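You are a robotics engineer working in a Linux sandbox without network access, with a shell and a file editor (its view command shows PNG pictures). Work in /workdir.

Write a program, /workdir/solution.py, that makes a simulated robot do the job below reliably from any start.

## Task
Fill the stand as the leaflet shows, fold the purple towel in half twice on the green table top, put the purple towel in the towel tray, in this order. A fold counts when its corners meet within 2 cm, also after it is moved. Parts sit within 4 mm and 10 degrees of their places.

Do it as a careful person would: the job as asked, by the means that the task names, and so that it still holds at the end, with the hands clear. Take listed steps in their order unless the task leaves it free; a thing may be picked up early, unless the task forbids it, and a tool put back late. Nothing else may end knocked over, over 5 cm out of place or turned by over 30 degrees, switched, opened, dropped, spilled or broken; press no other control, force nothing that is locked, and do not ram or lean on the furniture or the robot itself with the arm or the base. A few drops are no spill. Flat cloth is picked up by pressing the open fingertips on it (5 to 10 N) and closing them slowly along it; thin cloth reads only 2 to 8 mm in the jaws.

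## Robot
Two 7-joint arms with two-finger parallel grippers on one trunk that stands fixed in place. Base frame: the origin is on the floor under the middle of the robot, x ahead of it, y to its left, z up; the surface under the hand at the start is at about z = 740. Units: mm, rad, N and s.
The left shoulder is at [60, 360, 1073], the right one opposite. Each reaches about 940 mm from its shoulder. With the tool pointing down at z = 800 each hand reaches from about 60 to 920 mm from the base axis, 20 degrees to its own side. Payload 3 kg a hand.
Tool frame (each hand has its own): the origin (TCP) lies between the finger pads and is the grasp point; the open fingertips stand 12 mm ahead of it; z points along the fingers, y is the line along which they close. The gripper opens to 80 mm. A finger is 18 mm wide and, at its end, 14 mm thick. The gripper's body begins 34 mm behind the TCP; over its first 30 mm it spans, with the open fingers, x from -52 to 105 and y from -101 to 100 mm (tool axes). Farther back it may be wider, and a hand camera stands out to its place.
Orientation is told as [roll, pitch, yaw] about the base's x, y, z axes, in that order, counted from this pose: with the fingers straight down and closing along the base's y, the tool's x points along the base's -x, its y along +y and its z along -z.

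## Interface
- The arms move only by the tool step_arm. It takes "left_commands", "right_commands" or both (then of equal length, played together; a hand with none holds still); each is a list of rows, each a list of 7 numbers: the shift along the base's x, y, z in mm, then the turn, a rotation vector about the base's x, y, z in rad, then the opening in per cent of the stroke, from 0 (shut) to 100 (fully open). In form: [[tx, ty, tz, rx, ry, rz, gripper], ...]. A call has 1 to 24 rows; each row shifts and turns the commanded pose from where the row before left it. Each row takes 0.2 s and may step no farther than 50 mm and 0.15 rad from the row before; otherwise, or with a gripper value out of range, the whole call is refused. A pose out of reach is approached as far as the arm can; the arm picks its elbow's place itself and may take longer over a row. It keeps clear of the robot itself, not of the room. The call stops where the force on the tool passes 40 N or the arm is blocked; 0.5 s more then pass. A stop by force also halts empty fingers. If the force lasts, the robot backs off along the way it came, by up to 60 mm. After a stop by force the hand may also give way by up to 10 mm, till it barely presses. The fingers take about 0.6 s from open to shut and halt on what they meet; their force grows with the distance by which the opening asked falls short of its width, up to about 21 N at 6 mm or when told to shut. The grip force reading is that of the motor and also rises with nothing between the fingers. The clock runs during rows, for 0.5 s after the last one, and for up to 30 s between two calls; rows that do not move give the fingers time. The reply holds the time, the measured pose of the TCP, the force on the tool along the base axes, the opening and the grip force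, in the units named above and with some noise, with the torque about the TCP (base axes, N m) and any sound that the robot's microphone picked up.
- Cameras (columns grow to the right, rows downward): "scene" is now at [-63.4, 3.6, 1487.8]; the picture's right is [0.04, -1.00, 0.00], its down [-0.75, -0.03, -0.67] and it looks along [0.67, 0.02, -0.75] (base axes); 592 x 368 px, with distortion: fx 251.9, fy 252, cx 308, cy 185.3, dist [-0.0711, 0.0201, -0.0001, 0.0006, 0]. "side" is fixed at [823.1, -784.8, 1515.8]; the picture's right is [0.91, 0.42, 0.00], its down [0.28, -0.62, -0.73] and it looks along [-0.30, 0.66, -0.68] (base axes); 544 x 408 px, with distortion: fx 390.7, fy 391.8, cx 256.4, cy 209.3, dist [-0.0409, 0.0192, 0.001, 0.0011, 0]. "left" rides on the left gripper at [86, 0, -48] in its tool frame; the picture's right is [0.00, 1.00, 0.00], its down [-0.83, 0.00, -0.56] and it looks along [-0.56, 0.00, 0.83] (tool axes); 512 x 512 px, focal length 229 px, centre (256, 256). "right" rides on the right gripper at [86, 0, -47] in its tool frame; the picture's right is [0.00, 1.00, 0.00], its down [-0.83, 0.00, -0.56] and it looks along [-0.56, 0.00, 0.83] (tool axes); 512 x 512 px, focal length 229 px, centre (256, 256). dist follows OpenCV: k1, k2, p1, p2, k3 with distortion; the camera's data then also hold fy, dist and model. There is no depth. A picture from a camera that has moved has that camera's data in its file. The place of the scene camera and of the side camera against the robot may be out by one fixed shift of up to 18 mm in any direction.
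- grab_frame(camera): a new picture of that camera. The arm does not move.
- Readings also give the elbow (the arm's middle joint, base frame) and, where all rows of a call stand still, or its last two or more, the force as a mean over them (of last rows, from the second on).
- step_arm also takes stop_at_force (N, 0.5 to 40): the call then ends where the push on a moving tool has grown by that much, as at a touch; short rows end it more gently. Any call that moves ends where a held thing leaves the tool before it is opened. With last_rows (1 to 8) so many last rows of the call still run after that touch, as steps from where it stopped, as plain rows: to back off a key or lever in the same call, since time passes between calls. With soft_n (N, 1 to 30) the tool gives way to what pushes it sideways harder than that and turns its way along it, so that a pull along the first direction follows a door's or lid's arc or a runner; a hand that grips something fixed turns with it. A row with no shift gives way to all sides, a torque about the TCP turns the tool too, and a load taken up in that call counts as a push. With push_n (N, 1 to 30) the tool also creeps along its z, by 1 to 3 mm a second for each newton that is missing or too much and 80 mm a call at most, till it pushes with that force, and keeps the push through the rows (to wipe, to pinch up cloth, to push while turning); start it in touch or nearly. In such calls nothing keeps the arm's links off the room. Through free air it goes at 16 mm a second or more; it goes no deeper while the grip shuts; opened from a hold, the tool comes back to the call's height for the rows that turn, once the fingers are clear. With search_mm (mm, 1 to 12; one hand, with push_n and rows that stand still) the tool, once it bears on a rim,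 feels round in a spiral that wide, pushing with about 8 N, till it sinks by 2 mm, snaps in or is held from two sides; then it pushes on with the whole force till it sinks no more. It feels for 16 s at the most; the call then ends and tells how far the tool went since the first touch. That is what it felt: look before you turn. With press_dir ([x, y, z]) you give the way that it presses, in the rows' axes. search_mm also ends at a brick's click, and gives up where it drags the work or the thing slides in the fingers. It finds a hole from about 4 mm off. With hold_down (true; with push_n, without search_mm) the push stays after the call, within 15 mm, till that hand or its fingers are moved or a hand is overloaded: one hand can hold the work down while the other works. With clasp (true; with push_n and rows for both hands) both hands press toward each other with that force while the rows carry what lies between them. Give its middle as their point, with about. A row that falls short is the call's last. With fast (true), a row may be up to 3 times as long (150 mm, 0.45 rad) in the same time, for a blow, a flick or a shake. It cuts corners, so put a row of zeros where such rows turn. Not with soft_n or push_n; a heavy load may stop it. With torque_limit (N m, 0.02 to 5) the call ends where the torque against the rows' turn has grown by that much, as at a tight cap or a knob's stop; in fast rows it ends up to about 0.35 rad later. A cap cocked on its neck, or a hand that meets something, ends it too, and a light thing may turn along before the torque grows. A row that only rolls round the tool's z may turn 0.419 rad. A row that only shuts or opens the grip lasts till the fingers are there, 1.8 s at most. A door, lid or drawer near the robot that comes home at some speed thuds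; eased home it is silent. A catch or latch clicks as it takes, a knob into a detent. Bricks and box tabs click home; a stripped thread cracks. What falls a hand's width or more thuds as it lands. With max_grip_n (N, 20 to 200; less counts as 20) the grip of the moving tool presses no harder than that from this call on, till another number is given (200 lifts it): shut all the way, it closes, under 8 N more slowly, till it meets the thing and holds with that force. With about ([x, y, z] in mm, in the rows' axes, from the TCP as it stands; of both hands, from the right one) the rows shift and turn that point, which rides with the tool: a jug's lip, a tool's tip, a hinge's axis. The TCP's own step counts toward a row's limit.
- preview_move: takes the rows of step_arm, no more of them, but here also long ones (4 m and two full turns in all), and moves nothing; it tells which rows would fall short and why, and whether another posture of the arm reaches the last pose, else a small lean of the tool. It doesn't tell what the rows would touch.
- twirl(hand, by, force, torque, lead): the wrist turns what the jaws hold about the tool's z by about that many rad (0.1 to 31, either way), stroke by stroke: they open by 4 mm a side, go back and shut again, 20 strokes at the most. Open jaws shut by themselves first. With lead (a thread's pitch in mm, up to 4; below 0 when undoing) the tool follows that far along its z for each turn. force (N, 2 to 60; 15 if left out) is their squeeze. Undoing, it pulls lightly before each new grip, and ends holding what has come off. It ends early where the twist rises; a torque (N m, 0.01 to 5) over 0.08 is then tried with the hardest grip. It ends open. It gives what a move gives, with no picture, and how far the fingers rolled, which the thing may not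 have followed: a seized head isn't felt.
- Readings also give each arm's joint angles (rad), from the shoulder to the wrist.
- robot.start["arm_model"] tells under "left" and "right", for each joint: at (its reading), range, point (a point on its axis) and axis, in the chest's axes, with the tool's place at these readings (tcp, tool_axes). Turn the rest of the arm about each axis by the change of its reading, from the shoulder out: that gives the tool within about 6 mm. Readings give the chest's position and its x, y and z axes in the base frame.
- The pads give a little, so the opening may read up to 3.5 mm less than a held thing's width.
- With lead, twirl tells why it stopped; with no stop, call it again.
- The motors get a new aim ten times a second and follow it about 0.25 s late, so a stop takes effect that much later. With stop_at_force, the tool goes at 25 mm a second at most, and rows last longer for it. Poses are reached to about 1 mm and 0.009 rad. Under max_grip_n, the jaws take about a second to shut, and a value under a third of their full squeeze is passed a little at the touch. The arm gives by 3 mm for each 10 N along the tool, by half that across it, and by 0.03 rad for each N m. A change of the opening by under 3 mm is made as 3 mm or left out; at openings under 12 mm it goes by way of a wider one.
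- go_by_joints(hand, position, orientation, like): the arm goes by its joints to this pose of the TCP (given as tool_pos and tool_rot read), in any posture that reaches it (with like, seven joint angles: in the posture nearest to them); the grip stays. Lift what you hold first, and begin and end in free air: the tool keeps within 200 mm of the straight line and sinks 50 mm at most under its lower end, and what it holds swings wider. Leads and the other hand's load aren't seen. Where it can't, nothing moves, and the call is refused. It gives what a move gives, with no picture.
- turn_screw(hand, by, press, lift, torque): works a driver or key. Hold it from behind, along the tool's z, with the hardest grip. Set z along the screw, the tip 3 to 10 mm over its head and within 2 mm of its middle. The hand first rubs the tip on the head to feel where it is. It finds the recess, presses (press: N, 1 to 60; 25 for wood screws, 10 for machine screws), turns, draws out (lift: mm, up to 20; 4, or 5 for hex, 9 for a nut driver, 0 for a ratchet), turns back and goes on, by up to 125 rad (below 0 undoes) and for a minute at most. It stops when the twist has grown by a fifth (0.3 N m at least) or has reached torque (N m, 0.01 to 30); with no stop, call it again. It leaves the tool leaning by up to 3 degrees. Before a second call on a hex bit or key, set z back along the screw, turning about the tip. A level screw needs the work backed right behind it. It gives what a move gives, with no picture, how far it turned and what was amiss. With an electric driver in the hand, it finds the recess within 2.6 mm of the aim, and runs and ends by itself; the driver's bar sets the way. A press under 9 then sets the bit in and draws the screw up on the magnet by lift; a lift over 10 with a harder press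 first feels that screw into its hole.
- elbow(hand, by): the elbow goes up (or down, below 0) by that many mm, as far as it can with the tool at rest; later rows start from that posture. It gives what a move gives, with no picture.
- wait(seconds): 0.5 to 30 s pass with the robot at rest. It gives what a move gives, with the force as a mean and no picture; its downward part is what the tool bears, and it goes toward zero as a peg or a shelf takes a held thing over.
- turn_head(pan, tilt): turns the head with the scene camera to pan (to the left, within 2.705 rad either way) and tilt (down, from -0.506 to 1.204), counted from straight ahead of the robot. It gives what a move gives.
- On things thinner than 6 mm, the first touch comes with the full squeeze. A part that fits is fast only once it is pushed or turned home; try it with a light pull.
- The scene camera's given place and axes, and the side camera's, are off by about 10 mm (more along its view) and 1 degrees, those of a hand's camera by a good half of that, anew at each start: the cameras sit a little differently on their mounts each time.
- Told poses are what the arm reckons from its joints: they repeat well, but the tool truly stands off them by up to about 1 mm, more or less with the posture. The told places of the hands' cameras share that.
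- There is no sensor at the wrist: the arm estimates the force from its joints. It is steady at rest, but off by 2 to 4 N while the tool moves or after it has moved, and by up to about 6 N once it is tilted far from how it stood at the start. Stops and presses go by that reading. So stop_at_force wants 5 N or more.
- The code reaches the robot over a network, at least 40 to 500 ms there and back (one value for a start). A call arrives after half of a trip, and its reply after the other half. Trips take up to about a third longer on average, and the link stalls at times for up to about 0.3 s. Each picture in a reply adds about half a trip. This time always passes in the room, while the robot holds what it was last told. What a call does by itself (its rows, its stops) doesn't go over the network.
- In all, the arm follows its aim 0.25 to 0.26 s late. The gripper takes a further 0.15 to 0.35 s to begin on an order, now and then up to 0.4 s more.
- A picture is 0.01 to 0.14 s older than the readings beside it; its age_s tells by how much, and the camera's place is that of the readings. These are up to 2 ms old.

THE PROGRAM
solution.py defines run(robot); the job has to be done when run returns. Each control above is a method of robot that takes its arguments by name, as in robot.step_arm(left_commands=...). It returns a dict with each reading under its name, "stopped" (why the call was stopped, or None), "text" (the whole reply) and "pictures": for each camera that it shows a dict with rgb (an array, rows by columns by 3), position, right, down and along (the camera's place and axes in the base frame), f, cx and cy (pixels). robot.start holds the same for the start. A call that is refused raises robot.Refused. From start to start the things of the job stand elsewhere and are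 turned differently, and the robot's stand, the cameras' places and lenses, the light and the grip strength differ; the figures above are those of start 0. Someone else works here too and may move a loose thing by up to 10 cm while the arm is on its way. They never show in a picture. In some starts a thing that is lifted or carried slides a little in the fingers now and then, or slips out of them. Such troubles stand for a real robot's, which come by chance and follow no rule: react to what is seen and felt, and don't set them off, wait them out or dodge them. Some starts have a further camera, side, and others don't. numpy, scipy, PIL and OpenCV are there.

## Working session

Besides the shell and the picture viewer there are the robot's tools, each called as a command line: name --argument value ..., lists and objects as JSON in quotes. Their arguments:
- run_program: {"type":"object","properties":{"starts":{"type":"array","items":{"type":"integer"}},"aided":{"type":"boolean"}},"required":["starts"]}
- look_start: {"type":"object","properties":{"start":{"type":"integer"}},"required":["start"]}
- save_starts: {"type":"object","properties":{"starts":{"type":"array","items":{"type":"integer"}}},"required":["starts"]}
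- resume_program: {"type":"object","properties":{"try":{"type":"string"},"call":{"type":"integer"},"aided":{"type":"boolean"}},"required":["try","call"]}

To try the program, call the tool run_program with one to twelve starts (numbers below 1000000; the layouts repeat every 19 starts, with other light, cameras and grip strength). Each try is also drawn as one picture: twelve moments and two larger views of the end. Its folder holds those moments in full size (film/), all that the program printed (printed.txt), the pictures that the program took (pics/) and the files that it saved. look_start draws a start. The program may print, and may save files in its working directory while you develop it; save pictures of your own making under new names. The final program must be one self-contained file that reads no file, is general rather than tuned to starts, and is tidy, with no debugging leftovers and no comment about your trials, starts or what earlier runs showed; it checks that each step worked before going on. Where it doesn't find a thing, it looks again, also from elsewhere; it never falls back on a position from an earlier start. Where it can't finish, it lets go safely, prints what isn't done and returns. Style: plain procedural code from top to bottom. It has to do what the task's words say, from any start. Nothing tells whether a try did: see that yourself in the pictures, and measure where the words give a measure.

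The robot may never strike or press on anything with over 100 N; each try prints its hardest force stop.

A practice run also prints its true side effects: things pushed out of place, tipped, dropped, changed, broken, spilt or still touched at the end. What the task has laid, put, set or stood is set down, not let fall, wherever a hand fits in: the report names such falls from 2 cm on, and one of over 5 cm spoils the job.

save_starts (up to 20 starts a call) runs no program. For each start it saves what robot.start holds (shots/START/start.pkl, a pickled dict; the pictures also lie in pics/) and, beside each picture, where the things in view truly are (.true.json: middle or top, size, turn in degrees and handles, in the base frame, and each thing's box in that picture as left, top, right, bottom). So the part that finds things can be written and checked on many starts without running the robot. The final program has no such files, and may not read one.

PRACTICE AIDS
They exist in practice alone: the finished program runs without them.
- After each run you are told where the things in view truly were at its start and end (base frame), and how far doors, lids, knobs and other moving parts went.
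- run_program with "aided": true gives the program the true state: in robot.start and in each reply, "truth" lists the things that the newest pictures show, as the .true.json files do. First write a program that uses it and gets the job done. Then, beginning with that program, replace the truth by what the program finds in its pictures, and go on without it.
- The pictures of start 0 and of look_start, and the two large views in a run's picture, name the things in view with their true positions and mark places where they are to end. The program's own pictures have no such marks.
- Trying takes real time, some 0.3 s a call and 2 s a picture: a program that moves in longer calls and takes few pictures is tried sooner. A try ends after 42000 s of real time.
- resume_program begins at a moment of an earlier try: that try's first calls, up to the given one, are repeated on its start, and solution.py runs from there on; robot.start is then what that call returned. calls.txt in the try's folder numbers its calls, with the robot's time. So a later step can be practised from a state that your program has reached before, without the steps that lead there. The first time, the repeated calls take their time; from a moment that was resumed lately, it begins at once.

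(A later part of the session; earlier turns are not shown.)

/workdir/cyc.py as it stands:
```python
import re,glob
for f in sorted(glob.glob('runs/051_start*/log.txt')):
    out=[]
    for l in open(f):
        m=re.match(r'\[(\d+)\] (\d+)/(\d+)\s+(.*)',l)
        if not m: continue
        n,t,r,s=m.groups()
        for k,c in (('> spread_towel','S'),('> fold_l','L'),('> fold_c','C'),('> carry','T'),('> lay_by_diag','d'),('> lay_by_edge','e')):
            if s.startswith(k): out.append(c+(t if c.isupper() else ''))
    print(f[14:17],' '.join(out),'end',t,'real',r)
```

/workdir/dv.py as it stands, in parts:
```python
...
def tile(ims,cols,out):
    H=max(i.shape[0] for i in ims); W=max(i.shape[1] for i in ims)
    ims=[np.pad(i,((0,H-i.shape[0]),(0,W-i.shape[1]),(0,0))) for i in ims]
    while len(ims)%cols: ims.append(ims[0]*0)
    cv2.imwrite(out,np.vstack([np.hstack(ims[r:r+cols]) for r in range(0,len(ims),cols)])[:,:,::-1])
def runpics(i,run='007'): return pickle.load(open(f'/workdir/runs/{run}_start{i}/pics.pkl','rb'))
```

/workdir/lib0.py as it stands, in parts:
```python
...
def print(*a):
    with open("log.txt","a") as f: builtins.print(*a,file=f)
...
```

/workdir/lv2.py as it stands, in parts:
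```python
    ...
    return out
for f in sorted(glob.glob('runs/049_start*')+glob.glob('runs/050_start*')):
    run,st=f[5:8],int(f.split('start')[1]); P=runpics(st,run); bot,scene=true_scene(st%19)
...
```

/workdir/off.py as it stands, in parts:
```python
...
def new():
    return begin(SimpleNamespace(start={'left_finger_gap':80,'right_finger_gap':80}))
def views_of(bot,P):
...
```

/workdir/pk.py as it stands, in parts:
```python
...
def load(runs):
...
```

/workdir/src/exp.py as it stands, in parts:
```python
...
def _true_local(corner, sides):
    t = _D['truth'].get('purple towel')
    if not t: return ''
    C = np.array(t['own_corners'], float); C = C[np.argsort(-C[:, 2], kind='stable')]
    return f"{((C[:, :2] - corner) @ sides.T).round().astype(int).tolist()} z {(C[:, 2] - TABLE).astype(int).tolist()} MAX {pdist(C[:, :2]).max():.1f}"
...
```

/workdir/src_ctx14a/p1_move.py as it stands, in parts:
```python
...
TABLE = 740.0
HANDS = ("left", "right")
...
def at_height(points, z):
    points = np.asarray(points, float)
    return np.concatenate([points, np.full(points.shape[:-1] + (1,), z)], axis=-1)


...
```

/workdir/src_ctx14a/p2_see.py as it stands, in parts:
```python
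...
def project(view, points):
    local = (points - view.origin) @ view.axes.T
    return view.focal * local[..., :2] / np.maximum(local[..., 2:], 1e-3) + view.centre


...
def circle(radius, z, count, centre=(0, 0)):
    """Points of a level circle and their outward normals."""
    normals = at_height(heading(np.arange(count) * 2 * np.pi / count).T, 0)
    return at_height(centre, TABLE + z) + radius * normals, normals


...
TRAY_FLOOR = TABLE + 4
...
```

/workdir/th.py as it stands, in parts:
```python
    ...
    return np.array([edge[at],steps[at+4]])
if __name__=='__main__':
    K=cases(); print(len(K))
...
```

run_program --starts '[212,213,214,215,216,217,218,219,220,221,222,223]' --aided true

```text
start 212: the program ran to its end; ended at 1001 s after 451 calls; force stops 0; side effects: guest towel is still touched; picture: runs/051_start212/film.png
truly, at the start (base frame, mm): guest stand middle [636.0, 405.0, 751.0], turned -123.0 degrees; guest beaker middle [588.0, 121.0, 778.0], turned 5.0 degrees; small shampoo bottle middle [541.0, 246.0, 778.0], turned 103.0 degrees; small bath foam bottle middle [394.0, 401.0, 778.0], turned 163.0 degrees; small lotion bottle middle [632.0, 255.0, 778.0], turned 24.0 degrees; guest soap middle [364.0, 218.0, 751.0], turned 47.0 degrees; purple towel middle [483.0, -21.0, 760.0], its own corners [[375.0, -73.0, 743.0], [466.0, -100.0, 746.0], [644.0, -97.0, 743.0], [399.0, -55.0, 803.0]], 29% lying open; green table top top [665.0, 0.0, 740.0], turned -90.0 degrees; towel tray top [562.0, -380.0, 744.0], turned -84.0 degrees; towel tray middle [562.0, -380.0, 752.0], turned -84.0 degrees; guest stand leaflet middle [894.0, 383.0, 873.0], turned -89.0 degrees
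truly, at the end (base frame, mm): guest stand middle [636.0, 405.0, 751.0], turned -123.0 degrees; guest beaker middle [689.0, 371.0, 784.0], turned 30.0 degrees; small shampoo bottle middle [653.0, 445.0, 784.0], turned 120.0 degrees; small bath foam bottle middle [631.0, 409.0, 784.0], turned 120.0 degrees; small lotion bottle middle [607.0, 372.0, 784.0], turned 132.0 degrees; guest soap middle [581.0, 441.0, 757.0], turned 57.0 degrees; purple towel middle [458.0, -131.0, 865.0], its own corners [[421.0, -187.0, 816.0], [527.0, -119.0, 949.0], [440.0, -90.0, 743.0], [401.0, -9.0, 750.0]], 20% lying open; green table top top [665.0, 0.0, 740.0], turned -90.0 degrees; towel tray top [562.0, -380.0, 744.0], turned -84.0 degrees; towel tray middle [562.0, -380.0, 752.0], turned -84.0 degrees
RuntimeError('time cap')

start 213: the program ran to its end; ended at 920 s after 425 calls; force stops 0; side effects: none; picture: runs/051_start213/film.png
truly, at the start (base frame, mm): guest stand middle [578.0, 378.0, 751.0], turned -13.0 degrees; guest beaker middle [391.0, 271.0, 778.0], turned 52.0 degrees; small shampoo bottle middle [376.0, 72.0, 778.0], turned 101.0 degrees; small bath foam bottle middle [383.0, 347.0, 778.0], turned -101.0 degrees; small lotion bottle middle [444.0, 75.0, 778.0], turned 68.0 degrees; guest soap middle [648.0, 208.0, 751.0], turned -84.0 degrees; purple towel middle [554.0, -137.0, 761.0], its own corners [[435.0, -151.0, 743.0], [514.0, -206.0, 749.0], [685.0, -244.0, 743.0], [466.0, -152.0, 802.0]], 26% lying open; green table top top [665.0, -100.0, 740.0], turned -90.0 degrees; towel tray top [618.0, -536.0, 744.0], turned -106.0 degrees; guest stand leaflet middle [878.0, 249.0, 873.0], turned -94.0 degrees
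truly, at the end (base frame, mm): guest stand middle [578.0, 377.0, 751.0], turned -13.0 degrees; guest beaker middle [591.0, 439.0, 784.0], turned 70.0 degrees; small shampoo bottle middle [536.0, 380.0, 784.0], turned 151.0 degrees; small bath foam bottle middle [576.0, 371.0, 784.0], turned -98.0 degrees; small lotion bottle middle [618.0, 361.0, 784.0], turned 122.0 degrees; guest soap middle [563.0, 311.0, 757.0], turned 167.0 degrees; purple towel middle [627.0, -546.0, 756.0], its own corners [[715.0, -629.0, 747.0], [730.0, -633.0, 752.0], [723.0, -629.0, 758.0], [722.0, -619.0, 765.0]], 27% lying open; green table top top [665.0, -100.0, 740.0], turned -90.0 degrees; towel tray top [618.0, -536.0, 744.0], turned -106.0 degrees; towel tray middle [618.0, -536.0, 752.0], turned -106.0 degrees
RuntimeError('time cap')

start 214: the program ran to its end; ended at 1001 s after 427 calls; force stops 0; side effects: guest towel is still touched; picture: runs/051_start214/film.png
truly, at the start (base frame, mm): guest stand middle [643.0, 361.0, 751.0], turned -130.0 degrees; guest beaker middle [573.0, 32.0, 778.0], turned -73.0 degrees; small shampoo bottle middle [551.0, 128.0, 778.0], turned -109.0 degrees; small bath foam bottle middle [614.0, 216.0, 778.0], turned 81.0 degrees; small lotion bottle middle [667.0, 65.0, 778.0], turned -18.0 degrees; guest soap middle [759.0, 23.0, 751.0], turned -76.0 degrees; purple towel middle [608.0, -73.0, 761.0], its own corners [[505.0, -95.0, 743.0], [595.0, -151.0, 747.0], [764.0, -139.0, 743.0], [532.0, -111.0, 805.0]], 25% lying open; green table top top [765.0, -100.0, 740.0], turned -90.0 degrees; towel tray top [668.0, -394.0, 744.0], turned -63.0 degrees; guest stand leaflet middle [944.0, 233.0, 873.0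], turned -95.0 degrees; towel tray middle [668.0, -394.0, 752.0], turned -63.0 degrees
truly, at the end (base frame, mm): guest stand middle [646.0, 362.0, 751.0], turned -130.0 degrees; guest beaker middle [695.0, 321.0, 784.0], turned -24.0 degrees; small shampoo bottle middle [670.0, 399.0, 784.0], turned -78.0 degrees; small bath foam bottle middle [642.0, 366.0, 784.0], turned 159.0 degrees; small lotion bottle middle [613.0, 334.0, 784.0], turned 89.0 degrees; guest soap middle [599.0, 404.0, 757.0], turned -130.0 degrees; purple towel middle [496.0, -132.0, 842.0], its own corners [[557.0, -101.0, 743.0], [420.0, 53.0, 756.0], [496.0, -199.0, 859.0], [519.0, -229.0, 981.0]], 24% lying open; green table top top [765.0, -100.0, 740.0], turned -90.0 degrees; towel tray top [668.0, -394.0, 744.0], turned -63.0 degrees; towel tray middle [668.0, -394.0, 752.0], turned -63.0 degrees
RuntimeError('time cap')

start 215: the program ran to its end; ended at 887 s after 395 calls; force stops 0; side effects: none; picture: runs/051_start215/film.png
truly, at the start (base frame, mm): guest stand middle [654.0, 565.0, 751.0], turned 111.0 degrees; guest beaker middle [582.0, 288.0, 778.0], turned -163.0 degrees; small shampoo bottle middle [635.0, 189.0, 778.0], turned 136.0 degrees; small bath foam bottle middle [763.0, 279.0, 778.0], turned 1.0 degrees; small lotion bottle middle [501.0, 472.0, 778.0], turned -7.0 degrees; guest soap middle [429.0, 442.0, 751.0], turned -175.0 degrees; purple towel middle [590.0, 2.0, 761.0], its own corners [[482.0, -41.0, 743.0], [569.0, -79.0, 749.0], [741.0, -75.0, 743.0], [504.0, -30.0, 801.0]], 26% lying open; green table top top [715.0, 50.0, 740.0], turned -90.0 degrees; towel tray top [606.0, -257.0, 744.0], turned -115.0 degrees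; towel tray middle [606.0, -257.0, 752.0], turned -115.0 degrees
truly, at the end (base frame, mm): guest stand middle [654.0, 566.0, 751.0], turned 111.0 degrees; guest beaker middle [595.0, 545.0, 784.0], turned -133.0 degrees; small shampoo bottle middle [674.0, 528.0, 784.0], turned 169.0 degrees; small bath foam bottle middle [660.0, 569.0, 784.0], turned -84.0 degrees; small lotion bottle middle [646.0, 608.0, 784.0], turned -57.0 degrees; guest soap middle [717.0, 590.0, 757.0], turned 111.0 degrees; purple towel middle [612.0, -245.0, 755.0], its own corners [[742.0, -253.0, 757.0], [733.0, -256.0, 764.0], [732.0, -251.0, 747.0], [743.0, -256.0, 751.0]], 27% lying open; green table top top [715.0, 50.0, 740.0], turned -90.0 degrees; towel tray top [606.0, -257.0, 744.0], turned -115.0 degrees; towel tray middle [606.0, -257.0, 752.0], turned -115.0 degrees
RuntimeError('time cap')

start 216: the program ran to its end; ended at 1001 s after 448 calls; force stops 0; side effects: none; picture: runs/051_start216/film.png
truly, at the start (base frame, mm): guest stand middle [486.0, 325.0, 751.0], turned -177.0 degrees; guest beaker middle [642.0, 44.0, 778.0], turned 149.0 degrees; small shampoo bottle middle [474.0, 31.0, 778.0], turned -89.0 degrees; small bath foam bottle middle [537.0, 160.0, 778.0], turned -161.0 degrees; small lotion bottle middle [557.0, 103.0, 778.0], turned 53.0 degrees; guest soap middle [336.0, 172.0, 751.0], turned -2.0 degrees; purple towel middle [474.0, -114.0, 760.0], its own corners [[361.0, -149.0, 743.0], [448.0, -188.0, 748.0], [615.0, -205.0, 743.0], [388.0, -136.0, 803.0]], 27% lying open; green table top top [615.0, -100.0, 740.0], turned -90.0 degrees; towel tray top [498.0, -409.0, 744.0], turned -69.0 degrees; guest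 stand leaflet middle [826.0, 183.0, 873.0], turned -90.0 degrees; towel tray middle [498.0, -409.0, 752.0], turned -69.0 degrees
truly, at the end (base frame, mm): guest stand middle [486.0, 325.0, 751.0], turned -177.0 degrees; guest beaker middle [489.0, 262.0, 784.0], turned 169.0 degrees; small shampoo bottle middle [527.0, 335.0, 784.0], turned -87.0 degrees; small bath foam bottle middle [485.0, 332.0, 784.0], turned -102.0 degrees; small lotion bottle middle [442.0, 328.0, 784.0], turned 116.0 degrees; guest soap middle [481.0, 392.0, 757.0], turned 4.0 degrees; purple towel middle [375.0, -96.0, 752.0], its own corners [[534.0, -205.0, 747.0], [326.0, -263.0, 743.0], [413.0, 45.0, 743.0], [338.0, 147.0, 743.0]], 48% lying open; green table top top [615.0, -100.0, 740.0], turned -90.0 degrees; towel tray top [498.0, -409.0, 744.0], turned -69.0 degrees; towel tray middle [498.0, -409.0, 752.0], turned -69.0 degrees
RuntimeError('time cap')

start 217: the program ran to its end; ended at 897 s after 438 calls; force stops 0; side effects: none; picture: runs/051_start217/film.png
truly, at the start (base frame, mm): guest stand middle [643.0, 337.0, 751.0], turned 160.0 degrees; guest beaker middle [607.0, 0.0, 778.0], turned 20.0 degrees; small shampoo bottle middle [703.0, -7.0, 778.0], turned 166.0 degrees; small bath foam bottle middle [520.0, 157.0, 778.0], turned 169.0 degrees; small lotion bottle middle [391.0, 87.0, 778.0], turned -9.0 degrees; guest soap middle [418.0, 226.0, 751.0], turned -68.0 degrees; purple towel middle [528.0, -115.0, 760.0], its own corners [[413.0, -144.0, 743.0], [502.0, -189.0, 747.0], [666.0, -224.0, 743.0], [442.0, -147.0, 795.0]], 27% lying open; green table top top [665.0, -100.0, 740.0], turned -90.0 degrees; towel tray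 top [556.0, -452.0, 744.0], turned -82.0 degrees; towel tray middle [556.0, -452.0, 752.0], turned -82.0 degrees; guest stand leaflet middle [900.0, 245.0, 873.0], turned -96.0 degrees
truly, at the end (base frame, mm): guest stand middle [643.0, 337.0, 751.0], turned 160.0 degrees; guest beaker middle [622.0, 278.0, 784.0], turned 33.0 degrees; small shampoo bottle middle [687.0, 329.0, 784.0], turned 131.0 degrees; small bath foam bottle middle [646.0, 343.0, 784.0], turned 179.0 degrees; small lotion bottle middle [605.0, 357.0, 784.0], turned 35.0 degrees; guest soap middle [667.0, 400.0, 757.0], turned 160.0 degrees; purple towel middle [569.0, -457.0, 755.0], its own corners [[694.0, -490.0, 752.0], [683.0, -496.0, 747.0], [683.0, -498.0, 769.0], [695.0, -499.0, 756.0]], 27% lying open; green table top top [665.0, -100.0, 740.0], turned -90.0 degrees; towel tray top [556.0, -452.0, 744.0], turned -82.0 degrees; towel tray middle [556.0, -452.0, 752.0], turned -82.0 degrees
RuntimeError('time cap')

start 218: the program ran to its end; ended at 972 s after 473 calls; force stops 0; side effects: none; picture: runs/051_start218/film.png
truly, at the start (base frame, mm): guest stand middle [543.0, 373.0, 751.0], turned 14.0 degrees; guest beaker middle [459.0, 104.0, 778.0], turned -139.0 degrees; small shampoo bottle middle [352.0, 170.0, 778.0], turned -153.0 degrees; small bath foam bottle middle [409.0, 234.0, 778.0], turned 176.0 degrees; small lotion bottle middle [403.0, 336.0, 778.0], turned -15.0 degrees; guest soap middle [557.0, 102.0, 751.0], turned 100.0 degrees; purple towel middle [574.0, -115.0, 762.0], its own corners [[454.0, -118.0, 743.0], [528.0, -180.0, 748.0], [708.0, -229.0, 744.0], [483.0, -126.0, 799.0]], 25% lying open; green table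 top top [665.0, -50.0, 740.0], turned -90.0 degrees; towel tray top [636.0, -410.0, 744.0], turned -95.0 degrees; towel tray middle [636.0, -410.0, 752.0], turned -95.0 degrees
truly, at the end (base frame, mm): guest stand middle [543.0, 373.0, 751.0], turned 14.0 degrees; guest beaker middle [527.0, 435.0, 784.0], turned -86.0 degrees; small shampoo bottle middle [503.0, 355.0, 784.0], turned -179.0 degrees; small bath foam bottle middle [545.0, 367.0, 784.0], turned 115.0 degrees; small lotion bottle middle [586.0, 378.0, 784.0], turned 30.0 degrees; guest soap middle [559.0, 311.0, 757.0], turned 15.0 degrees; purple towel middle [638.0, -398.0, 756.0], its own corners [[765.0, -358.0, 750.0], [751.0, -361.0, 747.0], [754.0, -362.0, 763.0], [762.0, -352.0, 757.0]], 27% lying open; green table top top [665.0, -50.0, 740.0], turned -90.0 degrees; towel tray top [636.0, -410.0, 744.0], turned -95.0 degrees; towel tray middle [636.0, -410.0, 752.0], turned -95.0 degrees
RuntimeError('time cap')

start 219: the program ran to its end; ended at 1001 s after 421 calls; force stops 1, the hardest at 40 N; side effects: none; picture: runs/051_start219/film.png
truly, at the start (base frame, mm): guest stand middle [473.0, 354.0, 751.0], turned 34.0 degrees; guest beaker middle [399.0, 549.0, 778.0], turned 111.0 degrees; small shampoo bottle middle [297.0, 307.0, 778.0], turned -72.0 degrees; small bath foam bottle middle [326.0, 134.0, 778.0], turned 83.0 degrees; small lotion bottle middle [328.0, 414.0, 778.0], turned 42.0 degrees; guest soap middle [571.0, 122.0, 751.0], turned -43.0 degrees; purple towel middle [402.0, -19.0, 762.0], its own corners [[298.0, -80.0, 743.0], [398.0, -110.0, 767.0], [566.0, -50.0, 743.0], [342.0, -89.0, 781.0]], 26% lying open; green table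 top top [565.0, 0.0, 740.0], turned -90.0 degrees; towel tray top [478.0, -371.0, 744.0], turned -99.0 degrees; guest stand leaflet middle [718.0, 426.0, 873.0], turned -87.0 degrees; towel tray middle [478.0, -371.0, 752.0], turned -99.0 degrees
truly, at the end (base frame, mm): guest stand middle [473.0, 354.0, 751.0], turned 34.0 degrees; guest beaker middle [439.0, 407.0, 784.0], turned 85.0 degrees; small shampoo bottle middle [442.0, 325.0, 784.0], turned -113.0 degrees; small bath foam bottle middle [477.0, 350.0, 784.0], turned 161.0 degrees; small lotion bottle middle [512.0, 373.0, 784.0], turned 53.0 degrees; guest soap middle [509.0, 302.0, 757.0], turned 34.0 degrees; purple towel middle [478.0, -367.0, 756.0], its own corners [[382.0, -292.0, 747.0], [369.0, -292.0, 751.0], [374.0, -288.0, 759.0], [383.0, -295.0, 767.0]], 27% lying open; green table top top [565.0, 0.0, 740.0], turned -90.0 degrees; towel tray top [478.0, -371.0, 744.0], turned -99.0 degrees; towel tray middle [478.0, -371.0, 752.0], turned -99.0 degrees
RuntimeError('time cap')

start 220: the program ran to its end; ended at 1004 s after 450 calls; force stops 0; side effects: none; picture: runs/051_start220/film.png
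truly, at the start (base frame, mm): guest stand middle [526.0, 491.0, 751.0], turned 123.0 degrees; guest beaker middle [577.0, 168.0, 778.0], turned 138.0 degrees; small shampoo bottle middle [579.0, 44.0, 778.0], turned 18.0 degrees; small bath foam bottle middle [447.0, 130.0, 778.0], turned 0.0 degrees; small lotion bottle middle [349.0, 294.0, 778.0], turned 117.0 degrees; guest soap middle [293.0, 432.0, 751.0], turned 61.0 degrees; purple towel middle [505.0, -19.0, 762.0], its own corners [[388.0, -28.0, 743.0], [464.0, -88.0, 747.0], [631.0, -124.0, 743.0], [415.0, -30.0, 801.0]], 27% lying open; green table top top [565.0, 0.0, 740.0], turned -90.0 degrees; towel tray top [466.0, -246.0, 744.0], turned -87.0 degrees; towel tray middle [466.0, -246.0, 752.0], turned -87.0 degrees; guest stand leaflet middle [757.0, 350.0, 873.0], turned -90.0 degrees
truly, at the end (base frame, mm): guest stand middle [525.0, 491.0, 751.0], turned 122.0 degrees; guest beaker middle [471.0, 458.0, 784.0], turned -178.0 degrees; small shampoo bottle middle [553.0, 459.0, 784.0], turned 74.0 degrees; small bath foam bottle middle [530.0, 495.0, 784.0], turned -23.0 degrees; small lotion bottle middle [507.0, 531.0, 784.0], turned 167.0 degrees; guest soap middle [579.0, 525.0, 757.0], turned 122.0 degrees; purple towel middle [383.0, 125.0, 747.0], its own corners [[517.0, -13.0, 744.0], [276.0, -123.0, 762.0], [535.0, 235.0, 743.0], [346.0, 388.0, 745.0]], 59% lying open; green table top top [565.0, 0.0, 740.0], turned -90.0 degrees; towel tray top [466.0, -246.0, 744.0], turned -87.0 degrees; towel tray middle [466.0, -246.0, 752.0], turned -87.0 degrees; guest stand leaflet middle [757.0, 350.0, 873.0], turned -90.0 degrees
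RuntimeError('time cap')

start 221: the program ran to its end; ended at 1001 s after 480 calls; force stops 0; side effects: guest towel is still touched; picture: runs/051_start221/film.png
truly, at the start (base frame, mm): guest stand middle [561.0, 299.0, 751.0], turned -79.0 degrees; guest beaker middle [383.0, 213.0, 778.0], turned 125.0 degrees; small shampoo bottle middle [571.0, 80.0, 778.0], turned -26.0 degrees; small bath foam bottle middle [625.0, 8.0, 778.0], turned 130.0 degrees; small lotion bottle middle [741.0, 168.0, 778.0], turned 42.0 degrees; guest soap middle [444.0, 67.0, 751.0], turned -154.0 degrees; purple towel middle [576.0, -147.0, 760.0], its own corners [[460.0, -173.0, 743.0], [541.0, -231.0, 763.0], [712.0, -233.0, 743.0], [488.0, -190.0, 784.0]], 26% lying open; green table top top [715.0, -150.0, 740.0], turned -90.0 degrees; towel tray top [561.0, -456.0, 744.0], turned -88.0 degrees; towel tray middle [561.0, -456.0, 752.0], turned -88.0 degrees
truly, at the end (base frame, mm): guest stand middle [561.0, 299.0, 751.0], turned -79.0 degrees; guest beaker middle [624.0, 312.0, 784.0], turned 142.0 degrees; small shampoo bottle middle [546.0, 340.0, 784.0], turned 2.0 degrees; small bath foam bottle middle [555.0, 298.0, 784.0], turned 179.0 degrees; small lotion bottle middle [564.0, 256.0, 784.0], turned 41.0 degrees; guest soap middle [499.0, 287.0, 757.0], turned -79.0 degrees; purple towel middle [466.0, 93.0, 834.0], its own corners [[485.0, 147.0, 812.0], [466.0, 195.0, 1001.0], [439.0, 103.0, 748.0], [453.0, -112.0, 744.0]], 33% lying open; green table top top [715.0, -150.0, 740.0], turned -90.0 degrees; towel tray top [561.0, -456.0, 744.0], turned -88.0 degrees; towel tray middle [561.0, -456.0, 752.0], turned -88.0 degrees
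RuntimeError('time cap')

start 222: the program ran to its end; ended at 870 s after 424 calls; force stops 0; side effects: none; picture: runs/051_start222/film.png
truly, at the start (base frame, mm): guest stand middle [540.0, 385.0, 751.0], turned 173.0 degrees; guest beaker middle [565.0, 142.0, 778.0], turned 73.0 degrees; small shampoo bottle middle [410.0, 269.0, 778.0], turned 180.0 degrees; small bath foam bottle middle [301.0, 193.0, 778.0], turned 175.0 degrees; small lotion bottle middle [349.0, 278.0, 778.0], turned 148.0 degrees; guest soap middle [356.0, 124.0, 751.0], turned -114.0 degrees; purple towel middle [470.0, -171.0, 761.0], its own corners [[352.0, -160.0, 743.0], [419.0, -235.0, 749.0], [578.0, -300.0, 743.0], [381.0, -175.0, 803.0]], 26% lying open; green table top top [615.0, -150.0, 740.0], turned -90.0 degrees; towel tray top [449.0, -499.0, 744.0], turned -107.0 degrees; guest stand leaflet middle [862.0, 159.0, 873.0], turned -91.0 degrees
truly, at the end (base frame, mm): guest stand middle [540.0, 384.0, 751.0], turned 173.0 degrees; guest beaker middle [532.0, 321.0, 784.0], turned 96.0 degrees; small shampoo bottle middle [583.0, 385.0, 784.0], turned 109.0 degrees; small bath foam bottle middle [540.0, 390.0, 784.0], turned -61.0 degrees; small lotion bottle middle [498.0, 396.0, 784.0], turned -101.0 degrees; guest soap middle [548.0, 449.0, 757.0], turned 174.0 degrees; purple towel middle [430.0, -487.0, 755.0], its own corners [[353.0, -395.0, 747.0], [341.0, -393.0, 750.0], [336.0, -395.0, 756.0], [352.0, -398.0, 767.0]], 27% lying open; green table top top [615.0, -150.0, 740.0], turned -90.0 degrees; towel tray top [449.0, -499.0, 744.0], turned -107.0 degrees; towel tray middle [449.0, -499.0, 752.0], turned -107.0 degrees
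RuntimeError('time cap')

start 223: the program ran to its end; ended at 1003 s after 468 calls; force stops 0; side effects: guest towel is still touched; picture: runs/051_start223/film.png
truly, at the start (base frame, mm): guest stand middle [663.0, 394.0, 751.0], turned 8.0 degrees; guest beaker middle [618.0, 178.0, 778.0], turned 121.0 degrees; small shampoo bottle middle [525.0, 288.0, 778.0], turned -18.0 degrees; small bath foam bottle middle [500.0, 374.0, 778.0], turned -17.0 degrees; small lotion bottle middle [465.0, 505.0, 778.0], turned -40.0 degrees; guest soap middle [467.0, 192.0, 751.0], turned -87.0 degrees; purple towel middle [556.0, -87.0, 761.0], its own corners [[461.0, -153.0, 743.0], [559.0, -178.0, 764.0], [688.0, -157.0, 744.0], [501.0, -161.0, 786.0]], 26% lying open; green table top top [665.0, 0.0, 740.0], turned -90.0 degrees; towel tray top [512.0, -415.0, 744.0], turned -87.0 degrees
truly, at the end (base frame, mm): guest stand middle [663.0, 394.0, 751.0], turned 8.0 degrees; guest beaker middle [654.0, 457.0, 784.0], turned 141.0 degrees; small shampoo bottle middle [621.0, 382.0, 784.0], turned -61.0 degrees; small bath foam bottle middle [663.0, 387.0, 784.0], turned -3.0 degrees; small lotion bottle middle [705.0, 394.0, 784.0], turned -16.0 degrees; guest soap middle [672.0, 331.0, 757.0], turned 8.0 degrees; purple towel middle [522.0, -406.0, 764.0], its own corners [[437.0, -369.0, 770.0], [435.0, -363.0, 784.0], [432.0, -360.0, 801.0], [443.0, -361.0, 826.0]], 23% lying open; green table top top [665.0, 0.0, 740.0], turned -90.0 degrees; towel tray top [512.0, -415.0, 744.0], turned -87.0 degrees; towel tray middle [512.0, -415.0, 752.0], turned -87.0 degrees
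RuntimeError('time cap')
```

```bash
cd /workdir && sed -i "s/runs\/050_start/runs\/051_start/" cyc.py && python3 cyc.py && for f in runs/051_start*/log.txt; do echo $f; grep "CHECK\|VERDICT\|LOW\|bottom_tip\|NO SHOT" $f | sed 's/^\[[0-9]*\] [0-9]*\/[0-9]* *//' | cut -c1-120 | awk '/^CHECK/{next} /^LOW/{next} {printf "%s | ", $0} /VERDICT/{} END{print ""}' | sed 's/VERDICT/\n  V/g; s/= bottom_tip//g; s/ 0\.0s//g'; done
```

```text
212 S179 d e L312 C347 S381 d e e L603 C641 S673 d d end 1001 real 8576
213 S186 d e e e e L440 C480 T543 S618 d e L749 C785 T848 end 920 real 6990
214 S206 d e e L385 C423 T489 S563 d e e d e e d end 1001 real 8028
215 S184 d e e e L405 S440 e e d e e L711 C748 T808 end 886 real 6877
216 S176 d e L294 C327 T384 S453 d e e d e e d d e end 1001 real 8908
217 S199 d d e L393 C424 T486 S559 d e e L723 C764 T825 end 897 real 6489
218 S212 d e e L381 C414 T474 S541 d d e e e L799 C834 T893 end 972 real 7082
219 S202 d e e e L437 C476 T544 S636 d e e L842 C880 T946 end 1001 real 7461
220 S172 d e e e e L419 C458 T514 S584 d d e e d d e end 1004 real 8712
221 S160 d d e e e e L481 C514 T573 S645 d d end 1000 real 9113
222 S417 d d e e L671 C708 T785 end 870 real 5255
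223 S208 d e e e e L472 C514 T577 S616 d e e e e L874 C911 T973 end 1003 real 8295
runs/051_start212/log.txt

runs/051_start213/log.txt

  V True [[0, -8], [1, 2], [10, 0], [-1, -5]] z [24, 14, 8, 3] MAX 13.5 |  [1. 9.] | 
  V True [[-5, 0], [0, 4], [7, 8], [5, -8]] z [26, 20, 10, 7] MAX 16.5 |  [ 8. -8.] |  [ 5.  -7.5] |  [-7.  25.5] | 
  V True [[-7, -6], [3, 2], [4, 5], [-3, -3]] z [22, 14, 8, 3] MAX 16.3 |  [-5.5 15. ] | 
  V True [[-8, -2], [1, 1], [4, 8], [3, -7]] z [25, 18, 12, 7] MAX 16.1 |  [ 5.5 -7. ] |  [ 2.5 -6. ] |  [ -3. -32.] | 
runs/051_start214/log.txt

  V True [[2, -6], [7, 3], [9, 1], [3, -3]] z [24, 18, 13, 3] MAX 9.8 |  [-8. 16.] | 
  V True [[-3, -8], [3, 0], [7, 7], [6, -2]] z [25, 20, 16, 7] MAX 18.0 | NO LOW 0 |  [ 8.5 -3. ] |  [  4.5 -32. ] | 
runs/051_start215/log.txt

  V True [[3, -5], [8, 3], [7, 1], [0, -6]] z [20, 14, 9, 3] MAX 12.8 | NO LOW 0 | 
  V True [[-1, -3], [7, 3], [5, 5], [2, -7]] z [24, 17, 11, 7] MAX 12.1 |  [ 6.  -8.5] |  [ 4.5 -7.5] |  [  1.5 -32. ] | 
runs/051_start216/log.txt

  V True [[-4, -14], [3, 2], [2, -3], [-11, -1]] z [23, 19, 12, 3] MAX 18.2 | NO LOW 0 | 
  V False [[-4, -12], [1, 6], [1, 4], [-3, -3]] z [26, 20, 14, 7] MAX 18.4 |  [ 0.5 -4. ] |  [-1.  -3.5] |  [ -0.5 -32. ] | 
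runs/051_start217/log.txt

  V True [[0, -9], [5, 3], [0, 4], [-11, -5]] z [23, 14, 9, 3] MAX 17.5 |  [ -7.5 -32. ] | 
  V True [[0, -10], [4, 5], [-6, 7], [-10, -7]] z [25, 16, 12, 7] MAX 18.0 |  [-10.5  13.5] |  [-17.5  27. ] |  [ -5.5 -32. ] | 
  V True [[-1, -5], [5, 5], [-3, 5], [-6, -7]] z [24, 11, 8, 3] MAX 16.4 |  [ -3.5 -32. ] | 
  V True [[1, -6], [4, 6], [-5, 7], [-1, -5]] z [29, 16, 12, 7] MAX 13.6 |  [ 1.  -5.5] |  [ 0.  -4.5] |  [-5.  0.] | 
runs/051_start218/log.txt

  V True [[-2, -14], [5, -3], [5, 1], [-5, -6]] z [21, 13, 7, 3] MAX 17.1 |  [-2.5  5.5] | 
  V False [[-9, 4], [5, 9], [0, 15], [2, -177]] z [19, 11, 7, 7] MAX 191.9 |  [ 2.5 14.5] |  [-0.5 17. ] |  [  0. -32.] | 
  V True [[2, -14], [5, -3], [4, 1], [-10, -2]] z [19, 12, 6, 3] MAX 17.7 |  [-1.   4.5] | 
  V True [[-4, 0], [7, 5], [2, 10], [-4, -3]] z [23, 17, 10, 7] MAX 14.3 |  [-0.5 -4. ] |  [-11.   22.5] |  [ -4. -32.] | 
runs/051_start219/log.txt

  V False [[-8, -14], [1, 0], [-1, 4], [-11, -6]] z [23, 19, 9, 3] MAX 19.2 |  [ -7.5 -32. ] | 
  V False [[-8, -13], [3, 0], [1, 7], [-2, -10]] z [26, 20, 12, 7] MAX 21.9 |  [  2.5 -11. ] |  [  1.5 -11. ] |  [ -4.5 -32. ] | 
  V True [[-1, -11], [6, -1], [4, 3], [-5, -6]] z [24, 16, 8, 3] MAX 14.6 |  [-13.   24.5] |     r = _cm(bot, scene, packet); log('   
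  V', r, _true_local(corner, sides)) | 
runs/051_start220/log.txt

  V True [[9, -11], [3, 3], [2, 6], [-5, 3]] z [22, 16, 11, 3] MAX 19.6 |  [-2.   2.5] | 
  V False [[6, -8], [2, 6], [-5, 13], [-9, 7]] z [24, 18, 13, 7] MAX 23.3 |  [-8.5  6.5] |  [-9.5  7.5] |  [ -4. -32.] | 
runs/051_start221/log.txt

  V False [[-4, -14], [2, 3], [13, -4], [0, -10]] z [22, 18, 13, 3] MAX 19.8 |  [-6.  3.] | 
  V False [[-12, -9], [-3, 10], [10, 7], [11, -12]] z [25, 16, 10, 7] MAX 27.7 |  [ 12.  -11.5] |  [ 0.5 15.5] |  [-2.  21.5] | 
runs/051_start222/log.txt

  V True [[6, -10], [3, 4], [5, 2], [-3, 0]] z [25, 14, 8, 3] MAX 14.6 |  [ 1.5 -2. ] | 
  V True [[0, -14], [-2, 3], [2, -2], [3, -14]] z [27, 16, 10, 7] MAX 17.0 |  [-5.5  1. ] |  [ -4. -10.] |  [-11.  15.] | 
runs/051_start223/log.txt

  V True [[1, -8], [6, 2], [2, 1], [-8, -7]] z [23, 16, 9, 3] MAX 15.8 |  [-11.    9.5] | 
  V True [[-2, -7], [5, 1], [3, 2], [-6, -4]] z [23, 15, 8, 3] MAX 12.5 |  [-9.5 12. ] | 
```

```bash
cd /workdir && cat > lw.py <<'E'
from off import *
import os
def lows():
    if os.path.exists('lw.pkl'): return pickle.load(open('lw.pkl','rb'))
    out=[]
    for f in sorted(glob.glob('runs/051_start*')):
        st=int(f.split('start')[1]); P=runpics(st,'051'); bot,scene=new()
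        for h in HANDS: views_of(bot,[[p for p in P if p['hand']==h][0]])
        for i,p in enumerate(P):
            if p.get('tag') in ('low','above','aslant'):
                t=[t for t in p['truth'] if t['name']=='purple towel']
                if not t: continue
                C=np.array(t[0]['own_corners'],float); C=C[np.argsort(-C[:,2],kind='stable')]
                out.append(dict(st=st,i=i,tag=p['tag'],back=p.get('back'),view=views_of(bot,[p])[0],corner=p['corner'],sides=p['sides'],floor=TRAY_FLOOR if p['intray'] else TABLE,C=C,true=(C[:,:2]-p['corner'])@p['sides'].T))
    pickle.dump(out,open('lw.pkl','wb')); return out
def crop(k,W=60,H=32,z=3.6):
    v=k['view']; px=project(v,k['C']); c=project(v,at_height(k['corner']+np.array([0,-6])@k['sides'],k['floor']+10)).astype(int)
    im=np.clip(v.rgb[c[1]-H:c[1]+H,c[0]-W:c[0]+W]*1.6,0,255).astype(np.uint8).copy(); im=cv2.resize(im,None,fx=z,fy=z,interpolation=cv2.INTER_CUBIC)
    for q,col in zip(px,((255,255,255),(0,255,0),(255,255,0),(255,0,0))):
        u=((q-c+(W,H)+0.5)*z).astype(int); cv2.circle(im,tuple(int(x) for x in u),3,col,1)
    cv2.putText(im,f"{k['st']}:{k['i']} b{k['back']} {k['true'][3].round()}",(4,14),0,.5,(255,0,0)); return im
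if __name__=='__main__':
    K=[k for k in lows() if k['tag']=='low' and (k['floor']>TABLE)==(sys.argv[1]=='tray') and k['back']==int(sys.argv[2])]
    tile([crop(k) for k in K],3,'v/a.png')
E
python3 lw.py tray 0
```

```text
(no output)
```

View /workdir/v/a.png

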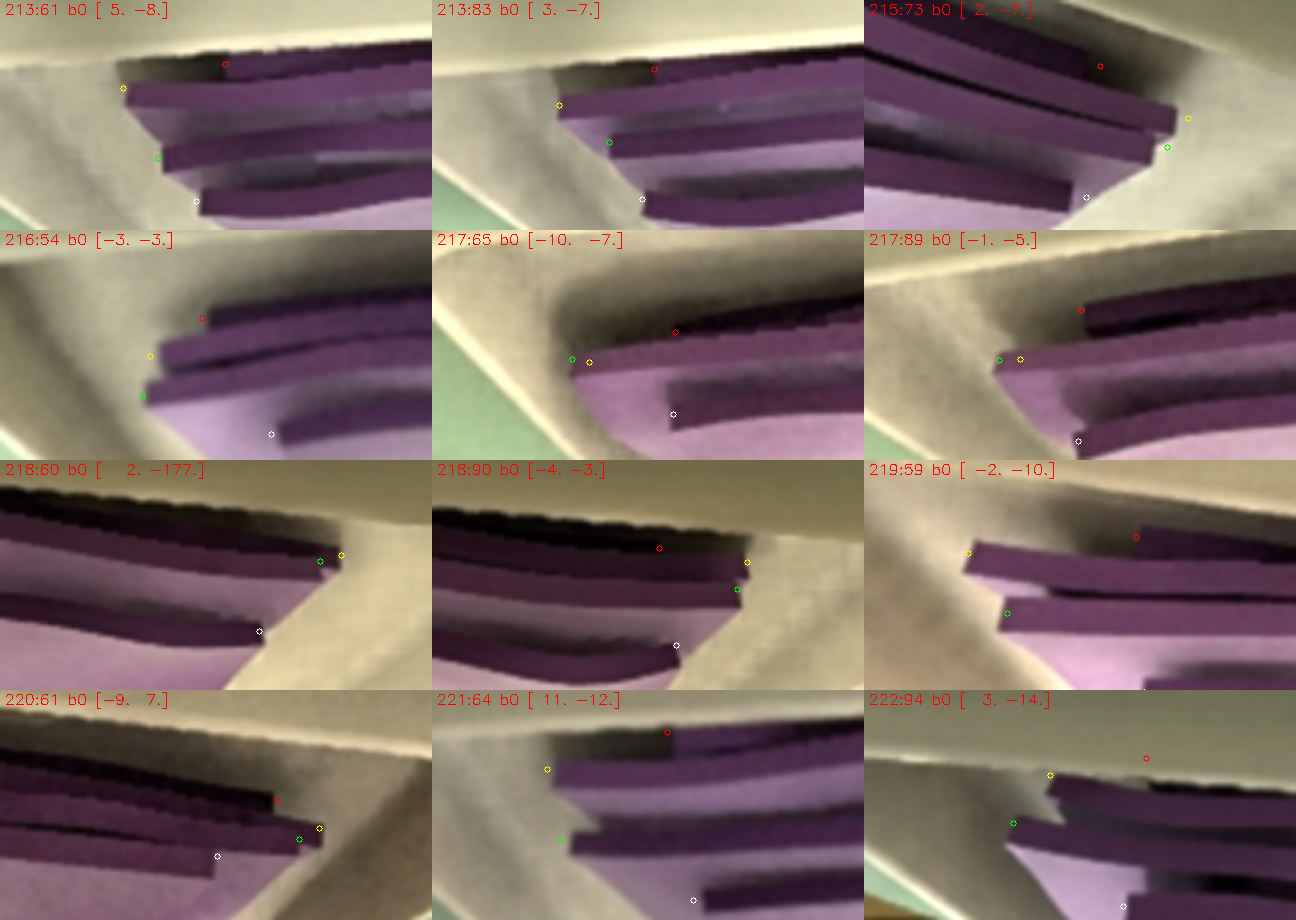

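```bash
cd /workdir && python3 - <<'E'
from pk import *
np.set_printoptions(precision=1,suppress=True,linewidth=200)
for d in sorted(load(['051']),key=lambda d:int(d['name'][4:])%2):
    t=d['table']; L=d['SL']; o=d['order']; s2=np.abs(L[o[1]])-np.abs(L[o[0]])
    print(d['name'],d['g2'],'strip',np.round(d['strip']),'sB2-A2',s2,'B2-A2',t[1]-t[0],'B1-A1',t[2]-t[3],'B2-B1',t[1]-t[2],'%.0f'%pdist(t).max(),('shift',((d['tray']-t)-(d['tray']-t)[2])[[0,1,3]].ravel().round().astype(int).tolist(),d['g3']) if 'tray' in d else '')
E
grep -n "rect\|folds_shown\|> fold_\|> carry\|STOP" runs/051_start212/log.txt | sed 's/{.*//' | cut -c1-170 | sed -n 1,40p
```

```text
051:212 (11.5, 9.0) strip [138. 455.  13.] sB2-A2 [-8.   2.9] B2-A2 [-21.4  -4.5] B1-A1 [8.5 7.4] B2-B1 [ -31.4 -204.3] 207 
051:212 (8.1, 6.4) strip [137. 454.  15.] sB2-A2 [-4.1  7. ] B2-A2 [-15.9 -11.9] B1-A1 [7.4 5.5] B2-B1 [ -23.5 -205.9] 207 
051:214 (8.2, 6.8) strip [133. 457.  11.] sB2-A2 [ 4.1 -2.9] B2-A2 [5.6 8.6] B1-A1 [6.3 3.6] B2-B1 [-1.9  1.1] 11 ('shift', [-3, -6, -2, -8, 5, -4], (15.4, 11.8))
051:216 (10.6, 7.5) strip [135. 452.  11.] sB2-A2 [15.2  1.4] B2-A2 [ 8.6 17.1] B1-A1 [12.3 -3.1] B2-B1 [1.3 3.9] 19 ('shift', [1, -2, -3, -2, 7, -10], (14.7, 12.8))
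051:218 (10.4, 9.4) strip [136. 456.  17.] sB2-A2 [10. -9.] B2-A2 [ 8.  12.4] B1-A1 [10.6  7.2] B2-B1 [-1.2 -2.9] 18 ('shift', [2, 4, 6, -3, 14, -183], (10.8, 9.4))
051:218 (11.9, 10.4) strip [137. 455.  14.] sB2-A2 [ 5.9 -7.1] B2-A2 [4.3 8.9] B1-A1 [15.1  2.5] B2-B1 [ 0.8 -5. ] 16 ('shift', [-3, 5, 4, 1, 9, -10], (14.8, 12.2))
051:220 (13.0, 10.8) strip [134. 455.   9.] sB2-A2 [-0.2 -3.6] B2-A2 [-4.  14.3] B1-A1 [6.6 3. ] B2-B1 [ 1.5 -3.3] 19 ('shift', [5, -4, 5, -4, 2, -4], (16.8, 14.0))
051:222 (10.0, 7.3) strip [136. 454.  13.] sB2-A2 [ 2. -3.] B2-A2 [-3.6 14.1] B1-A1 [8.1 1.8] B2-B1 [-2.9  2.1] 15 ('shift', [-4, 1, 0, 2, 9, -9], (14.6, 13.8))
051:213 (12.0, 6.2) strip [137. 458.  14.] sB2-A2 [ 7.2 -7.9] B2-A2 [1.8 9.9] B1-A1 [10.5  6.2] B2-B1 [-8.9  1.7] 13 ('shift', [-2, 1, 2, -4, 7, -9], (12.5, 10.6))
051:213 (8.4, 7.6) strip [136. 457.  15.] sB2-A2 [10.1 -9.9] B2-A2 [11.5  8.3] B1-A1 [7.5 8.6] B2-B1 [-1.2 -2.9] 17 ('shift', [-1, 1, -3, -5, 5, -7], (14.6, 14.0))
051:215 (8.4, 7.2) strip [137. 461.  12.] sB2-A2 [ 5.2 -6.8] B2-A2 [6.5 7.6] B1-A1 [7.3 5.6] B2-B1 [0.2 3. ] 11 ('shift', [0, -3, 1, -5, 4, -6], (16.8, 13.2))
051:217 (12.0, 9.4) strip [138. 459.  15.] sB2-A2 [ 5.1 -7.9] B2-A2 [ 5.  12.6] B1-A1 [11.8  9.1] B2-B1 [ 3.9 -1.3] 17 ('shift', [7, -2, 5, 1, 8, -3], (18.1, 16.2))
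051:217 (11.0, 6.7) strip [136. 458.  16.] sB2-A2 [  6.8 -15.1] B2-A2 [6.7 9.6] B1-A1 [ 1.8 11.9] B2-B1 [ 8.  -0.6] 15 ('shift', [4, -1, 1, 0, 5, 0], (16.3, 15.4))
051:219 (13.0, 11.7) strip [136. 458.  16.] sB2-A2 [11.2 -7.4] B2-A2 [10.6 14.6] B1-A1 [10.9  9.6] B2-B1 [ 0.9 -4.1] 21 ('shift', [1, 0, 1, -3, 9, -7], (17.4, 12.7))
051:219 (13.5, 13.0) strip [135. 458.  14.] sB2-A2 [ 8.6 -8.9] B2-A2 [7.4 9.5] B1-A1 [7.7 8.1] B2-B1 [ 2.2 -3.9] 14 ('shift', [3, -1, 2, -1, 9, -5], (18.5, 12.2))
051:221 (8.4, 4.8) strip [133. 456.  10.] sB2-A2 [11.5 -6.9] B2-A2 [ 7.5 16.6] B1-A1 [13.2  6.8] B2-B1 [-10.6   7. ] 21 ('shift', [-5, -6, -3, -5, 14, -12], (14.4, 12.4))
051:223 (8.3, 6.5) strip [138. 458.  13.] sB2-A2 [ 5.1 -6.9] B2-A2 [4.5 9.8] B1-A1 [9.4 7.5] B2-B1 [ 3.  -0.1] 14 ('shift', [19, -4, 10, -2, 48, -188], (13.0, 10.4))
051:223 (7.2, 6.1) strip [137. 457.  13.] sB2-A2 [ 7.  -4.9] B2-A2 [6.5 9.7] B1-A1 [10.3  6.5] B2-B1 [ 0.9 -1. ] 13 
171:[38] 64/202      . 11 
332:[111] 173/547      . 11 
352:[119] 183/576       rect [509.84 -22.     1.47] [146.75 240.03] 47.0
362:[123] 195/614            . 7 
391:[139] 239/1040           rect [ 500.55 -338.44    0.08] [200.38 720.86] 56.1
395:[141] 244/1110            . 7 
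405:[147] 263/1417        . 24 
420:[153] 275/1522       rect [468.36  11.3   -0.03] [259.26 442.52] 37.2
429:[155] 282/1548          . 7 
453:[167] 312/1791       rect [505.6    1.43   0.  ] [273.7  451.93] 7.4
455:[167] 312/1791  > fold_lengthwise   
459:[170] 321/1826      . 8 
480:[180] 347/2113     rect [493.86  15.97  -0.01] [138.03 454.72] 13.2
481:[180] 347/2113  = folds_shown 1 0.0s
482:[180] 347/2113  > fold_crosswise   
506:[194] 381/2432     rect [492.05 -94.48  -0.07] [140.03 257.3 ] 6.5
507:[194] 381/2432  = folds_shown 0 0.0s
514:[197] 382/2438       rect [492.32 -94.26  -0.07] [141.63 256.96] 6.9
523:[200] 394/2477            . 8 
528:[204] 405/2650          . 1  r [524.8, -194.5, 770.2] [ 2.29  0.28 -0.01] F[0.2, 0.6, -1.5] g0.0 STOP stopped in row 1 (right hand): the held thing left the tool; the
531:[206] 410/2679            . 7 
548:[214] 435/3005           rect [ 457.49 -301.77   -0.03] [163.99 790.56] 53.8
552:[216] 440/3056            . 8 
568:[228] 476/3455            . 8 
594:[241] 517/3920       rect [441.29  23.83  -0.02] [182.71 447.03] 70.4
603:[243] 525/3955          . 8 
627:[255] 560/4382       rect [518.79   0.41   0.07] [272.2  445.59] 18.3
636:[257] 567/4407          . 7 
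660:[269] 603/4766       rect [474.59   0.81  -0.01] [273.27 452.7 ] 9.8
662:[269] 603/4766  > fold_lengthwise   
666:[272] 612/4796      . 7 
668:[274] 624/4942      . 12 
688:[283] 641/5115     rect [492.94  17.46  -0.01] [137.17 454.42] 14.9
689:[283] 641/5115  = folds_shown 1 0.0s
690:[283] 641/5115  > fold_crosswise   
703:[292] 666/5326    . 24 
714:[297] 673/5372     rect [490.23 -96.73  -0.07] [140.   246.28] 9.6
715:[297] 673/5372  = folds_shown 0 0.0s
722:[300] 674/5377       rect [490.69 -96.7   -0.07] [142.21 245.24] 9.1
731:[303] 686/5408            . 8 
```

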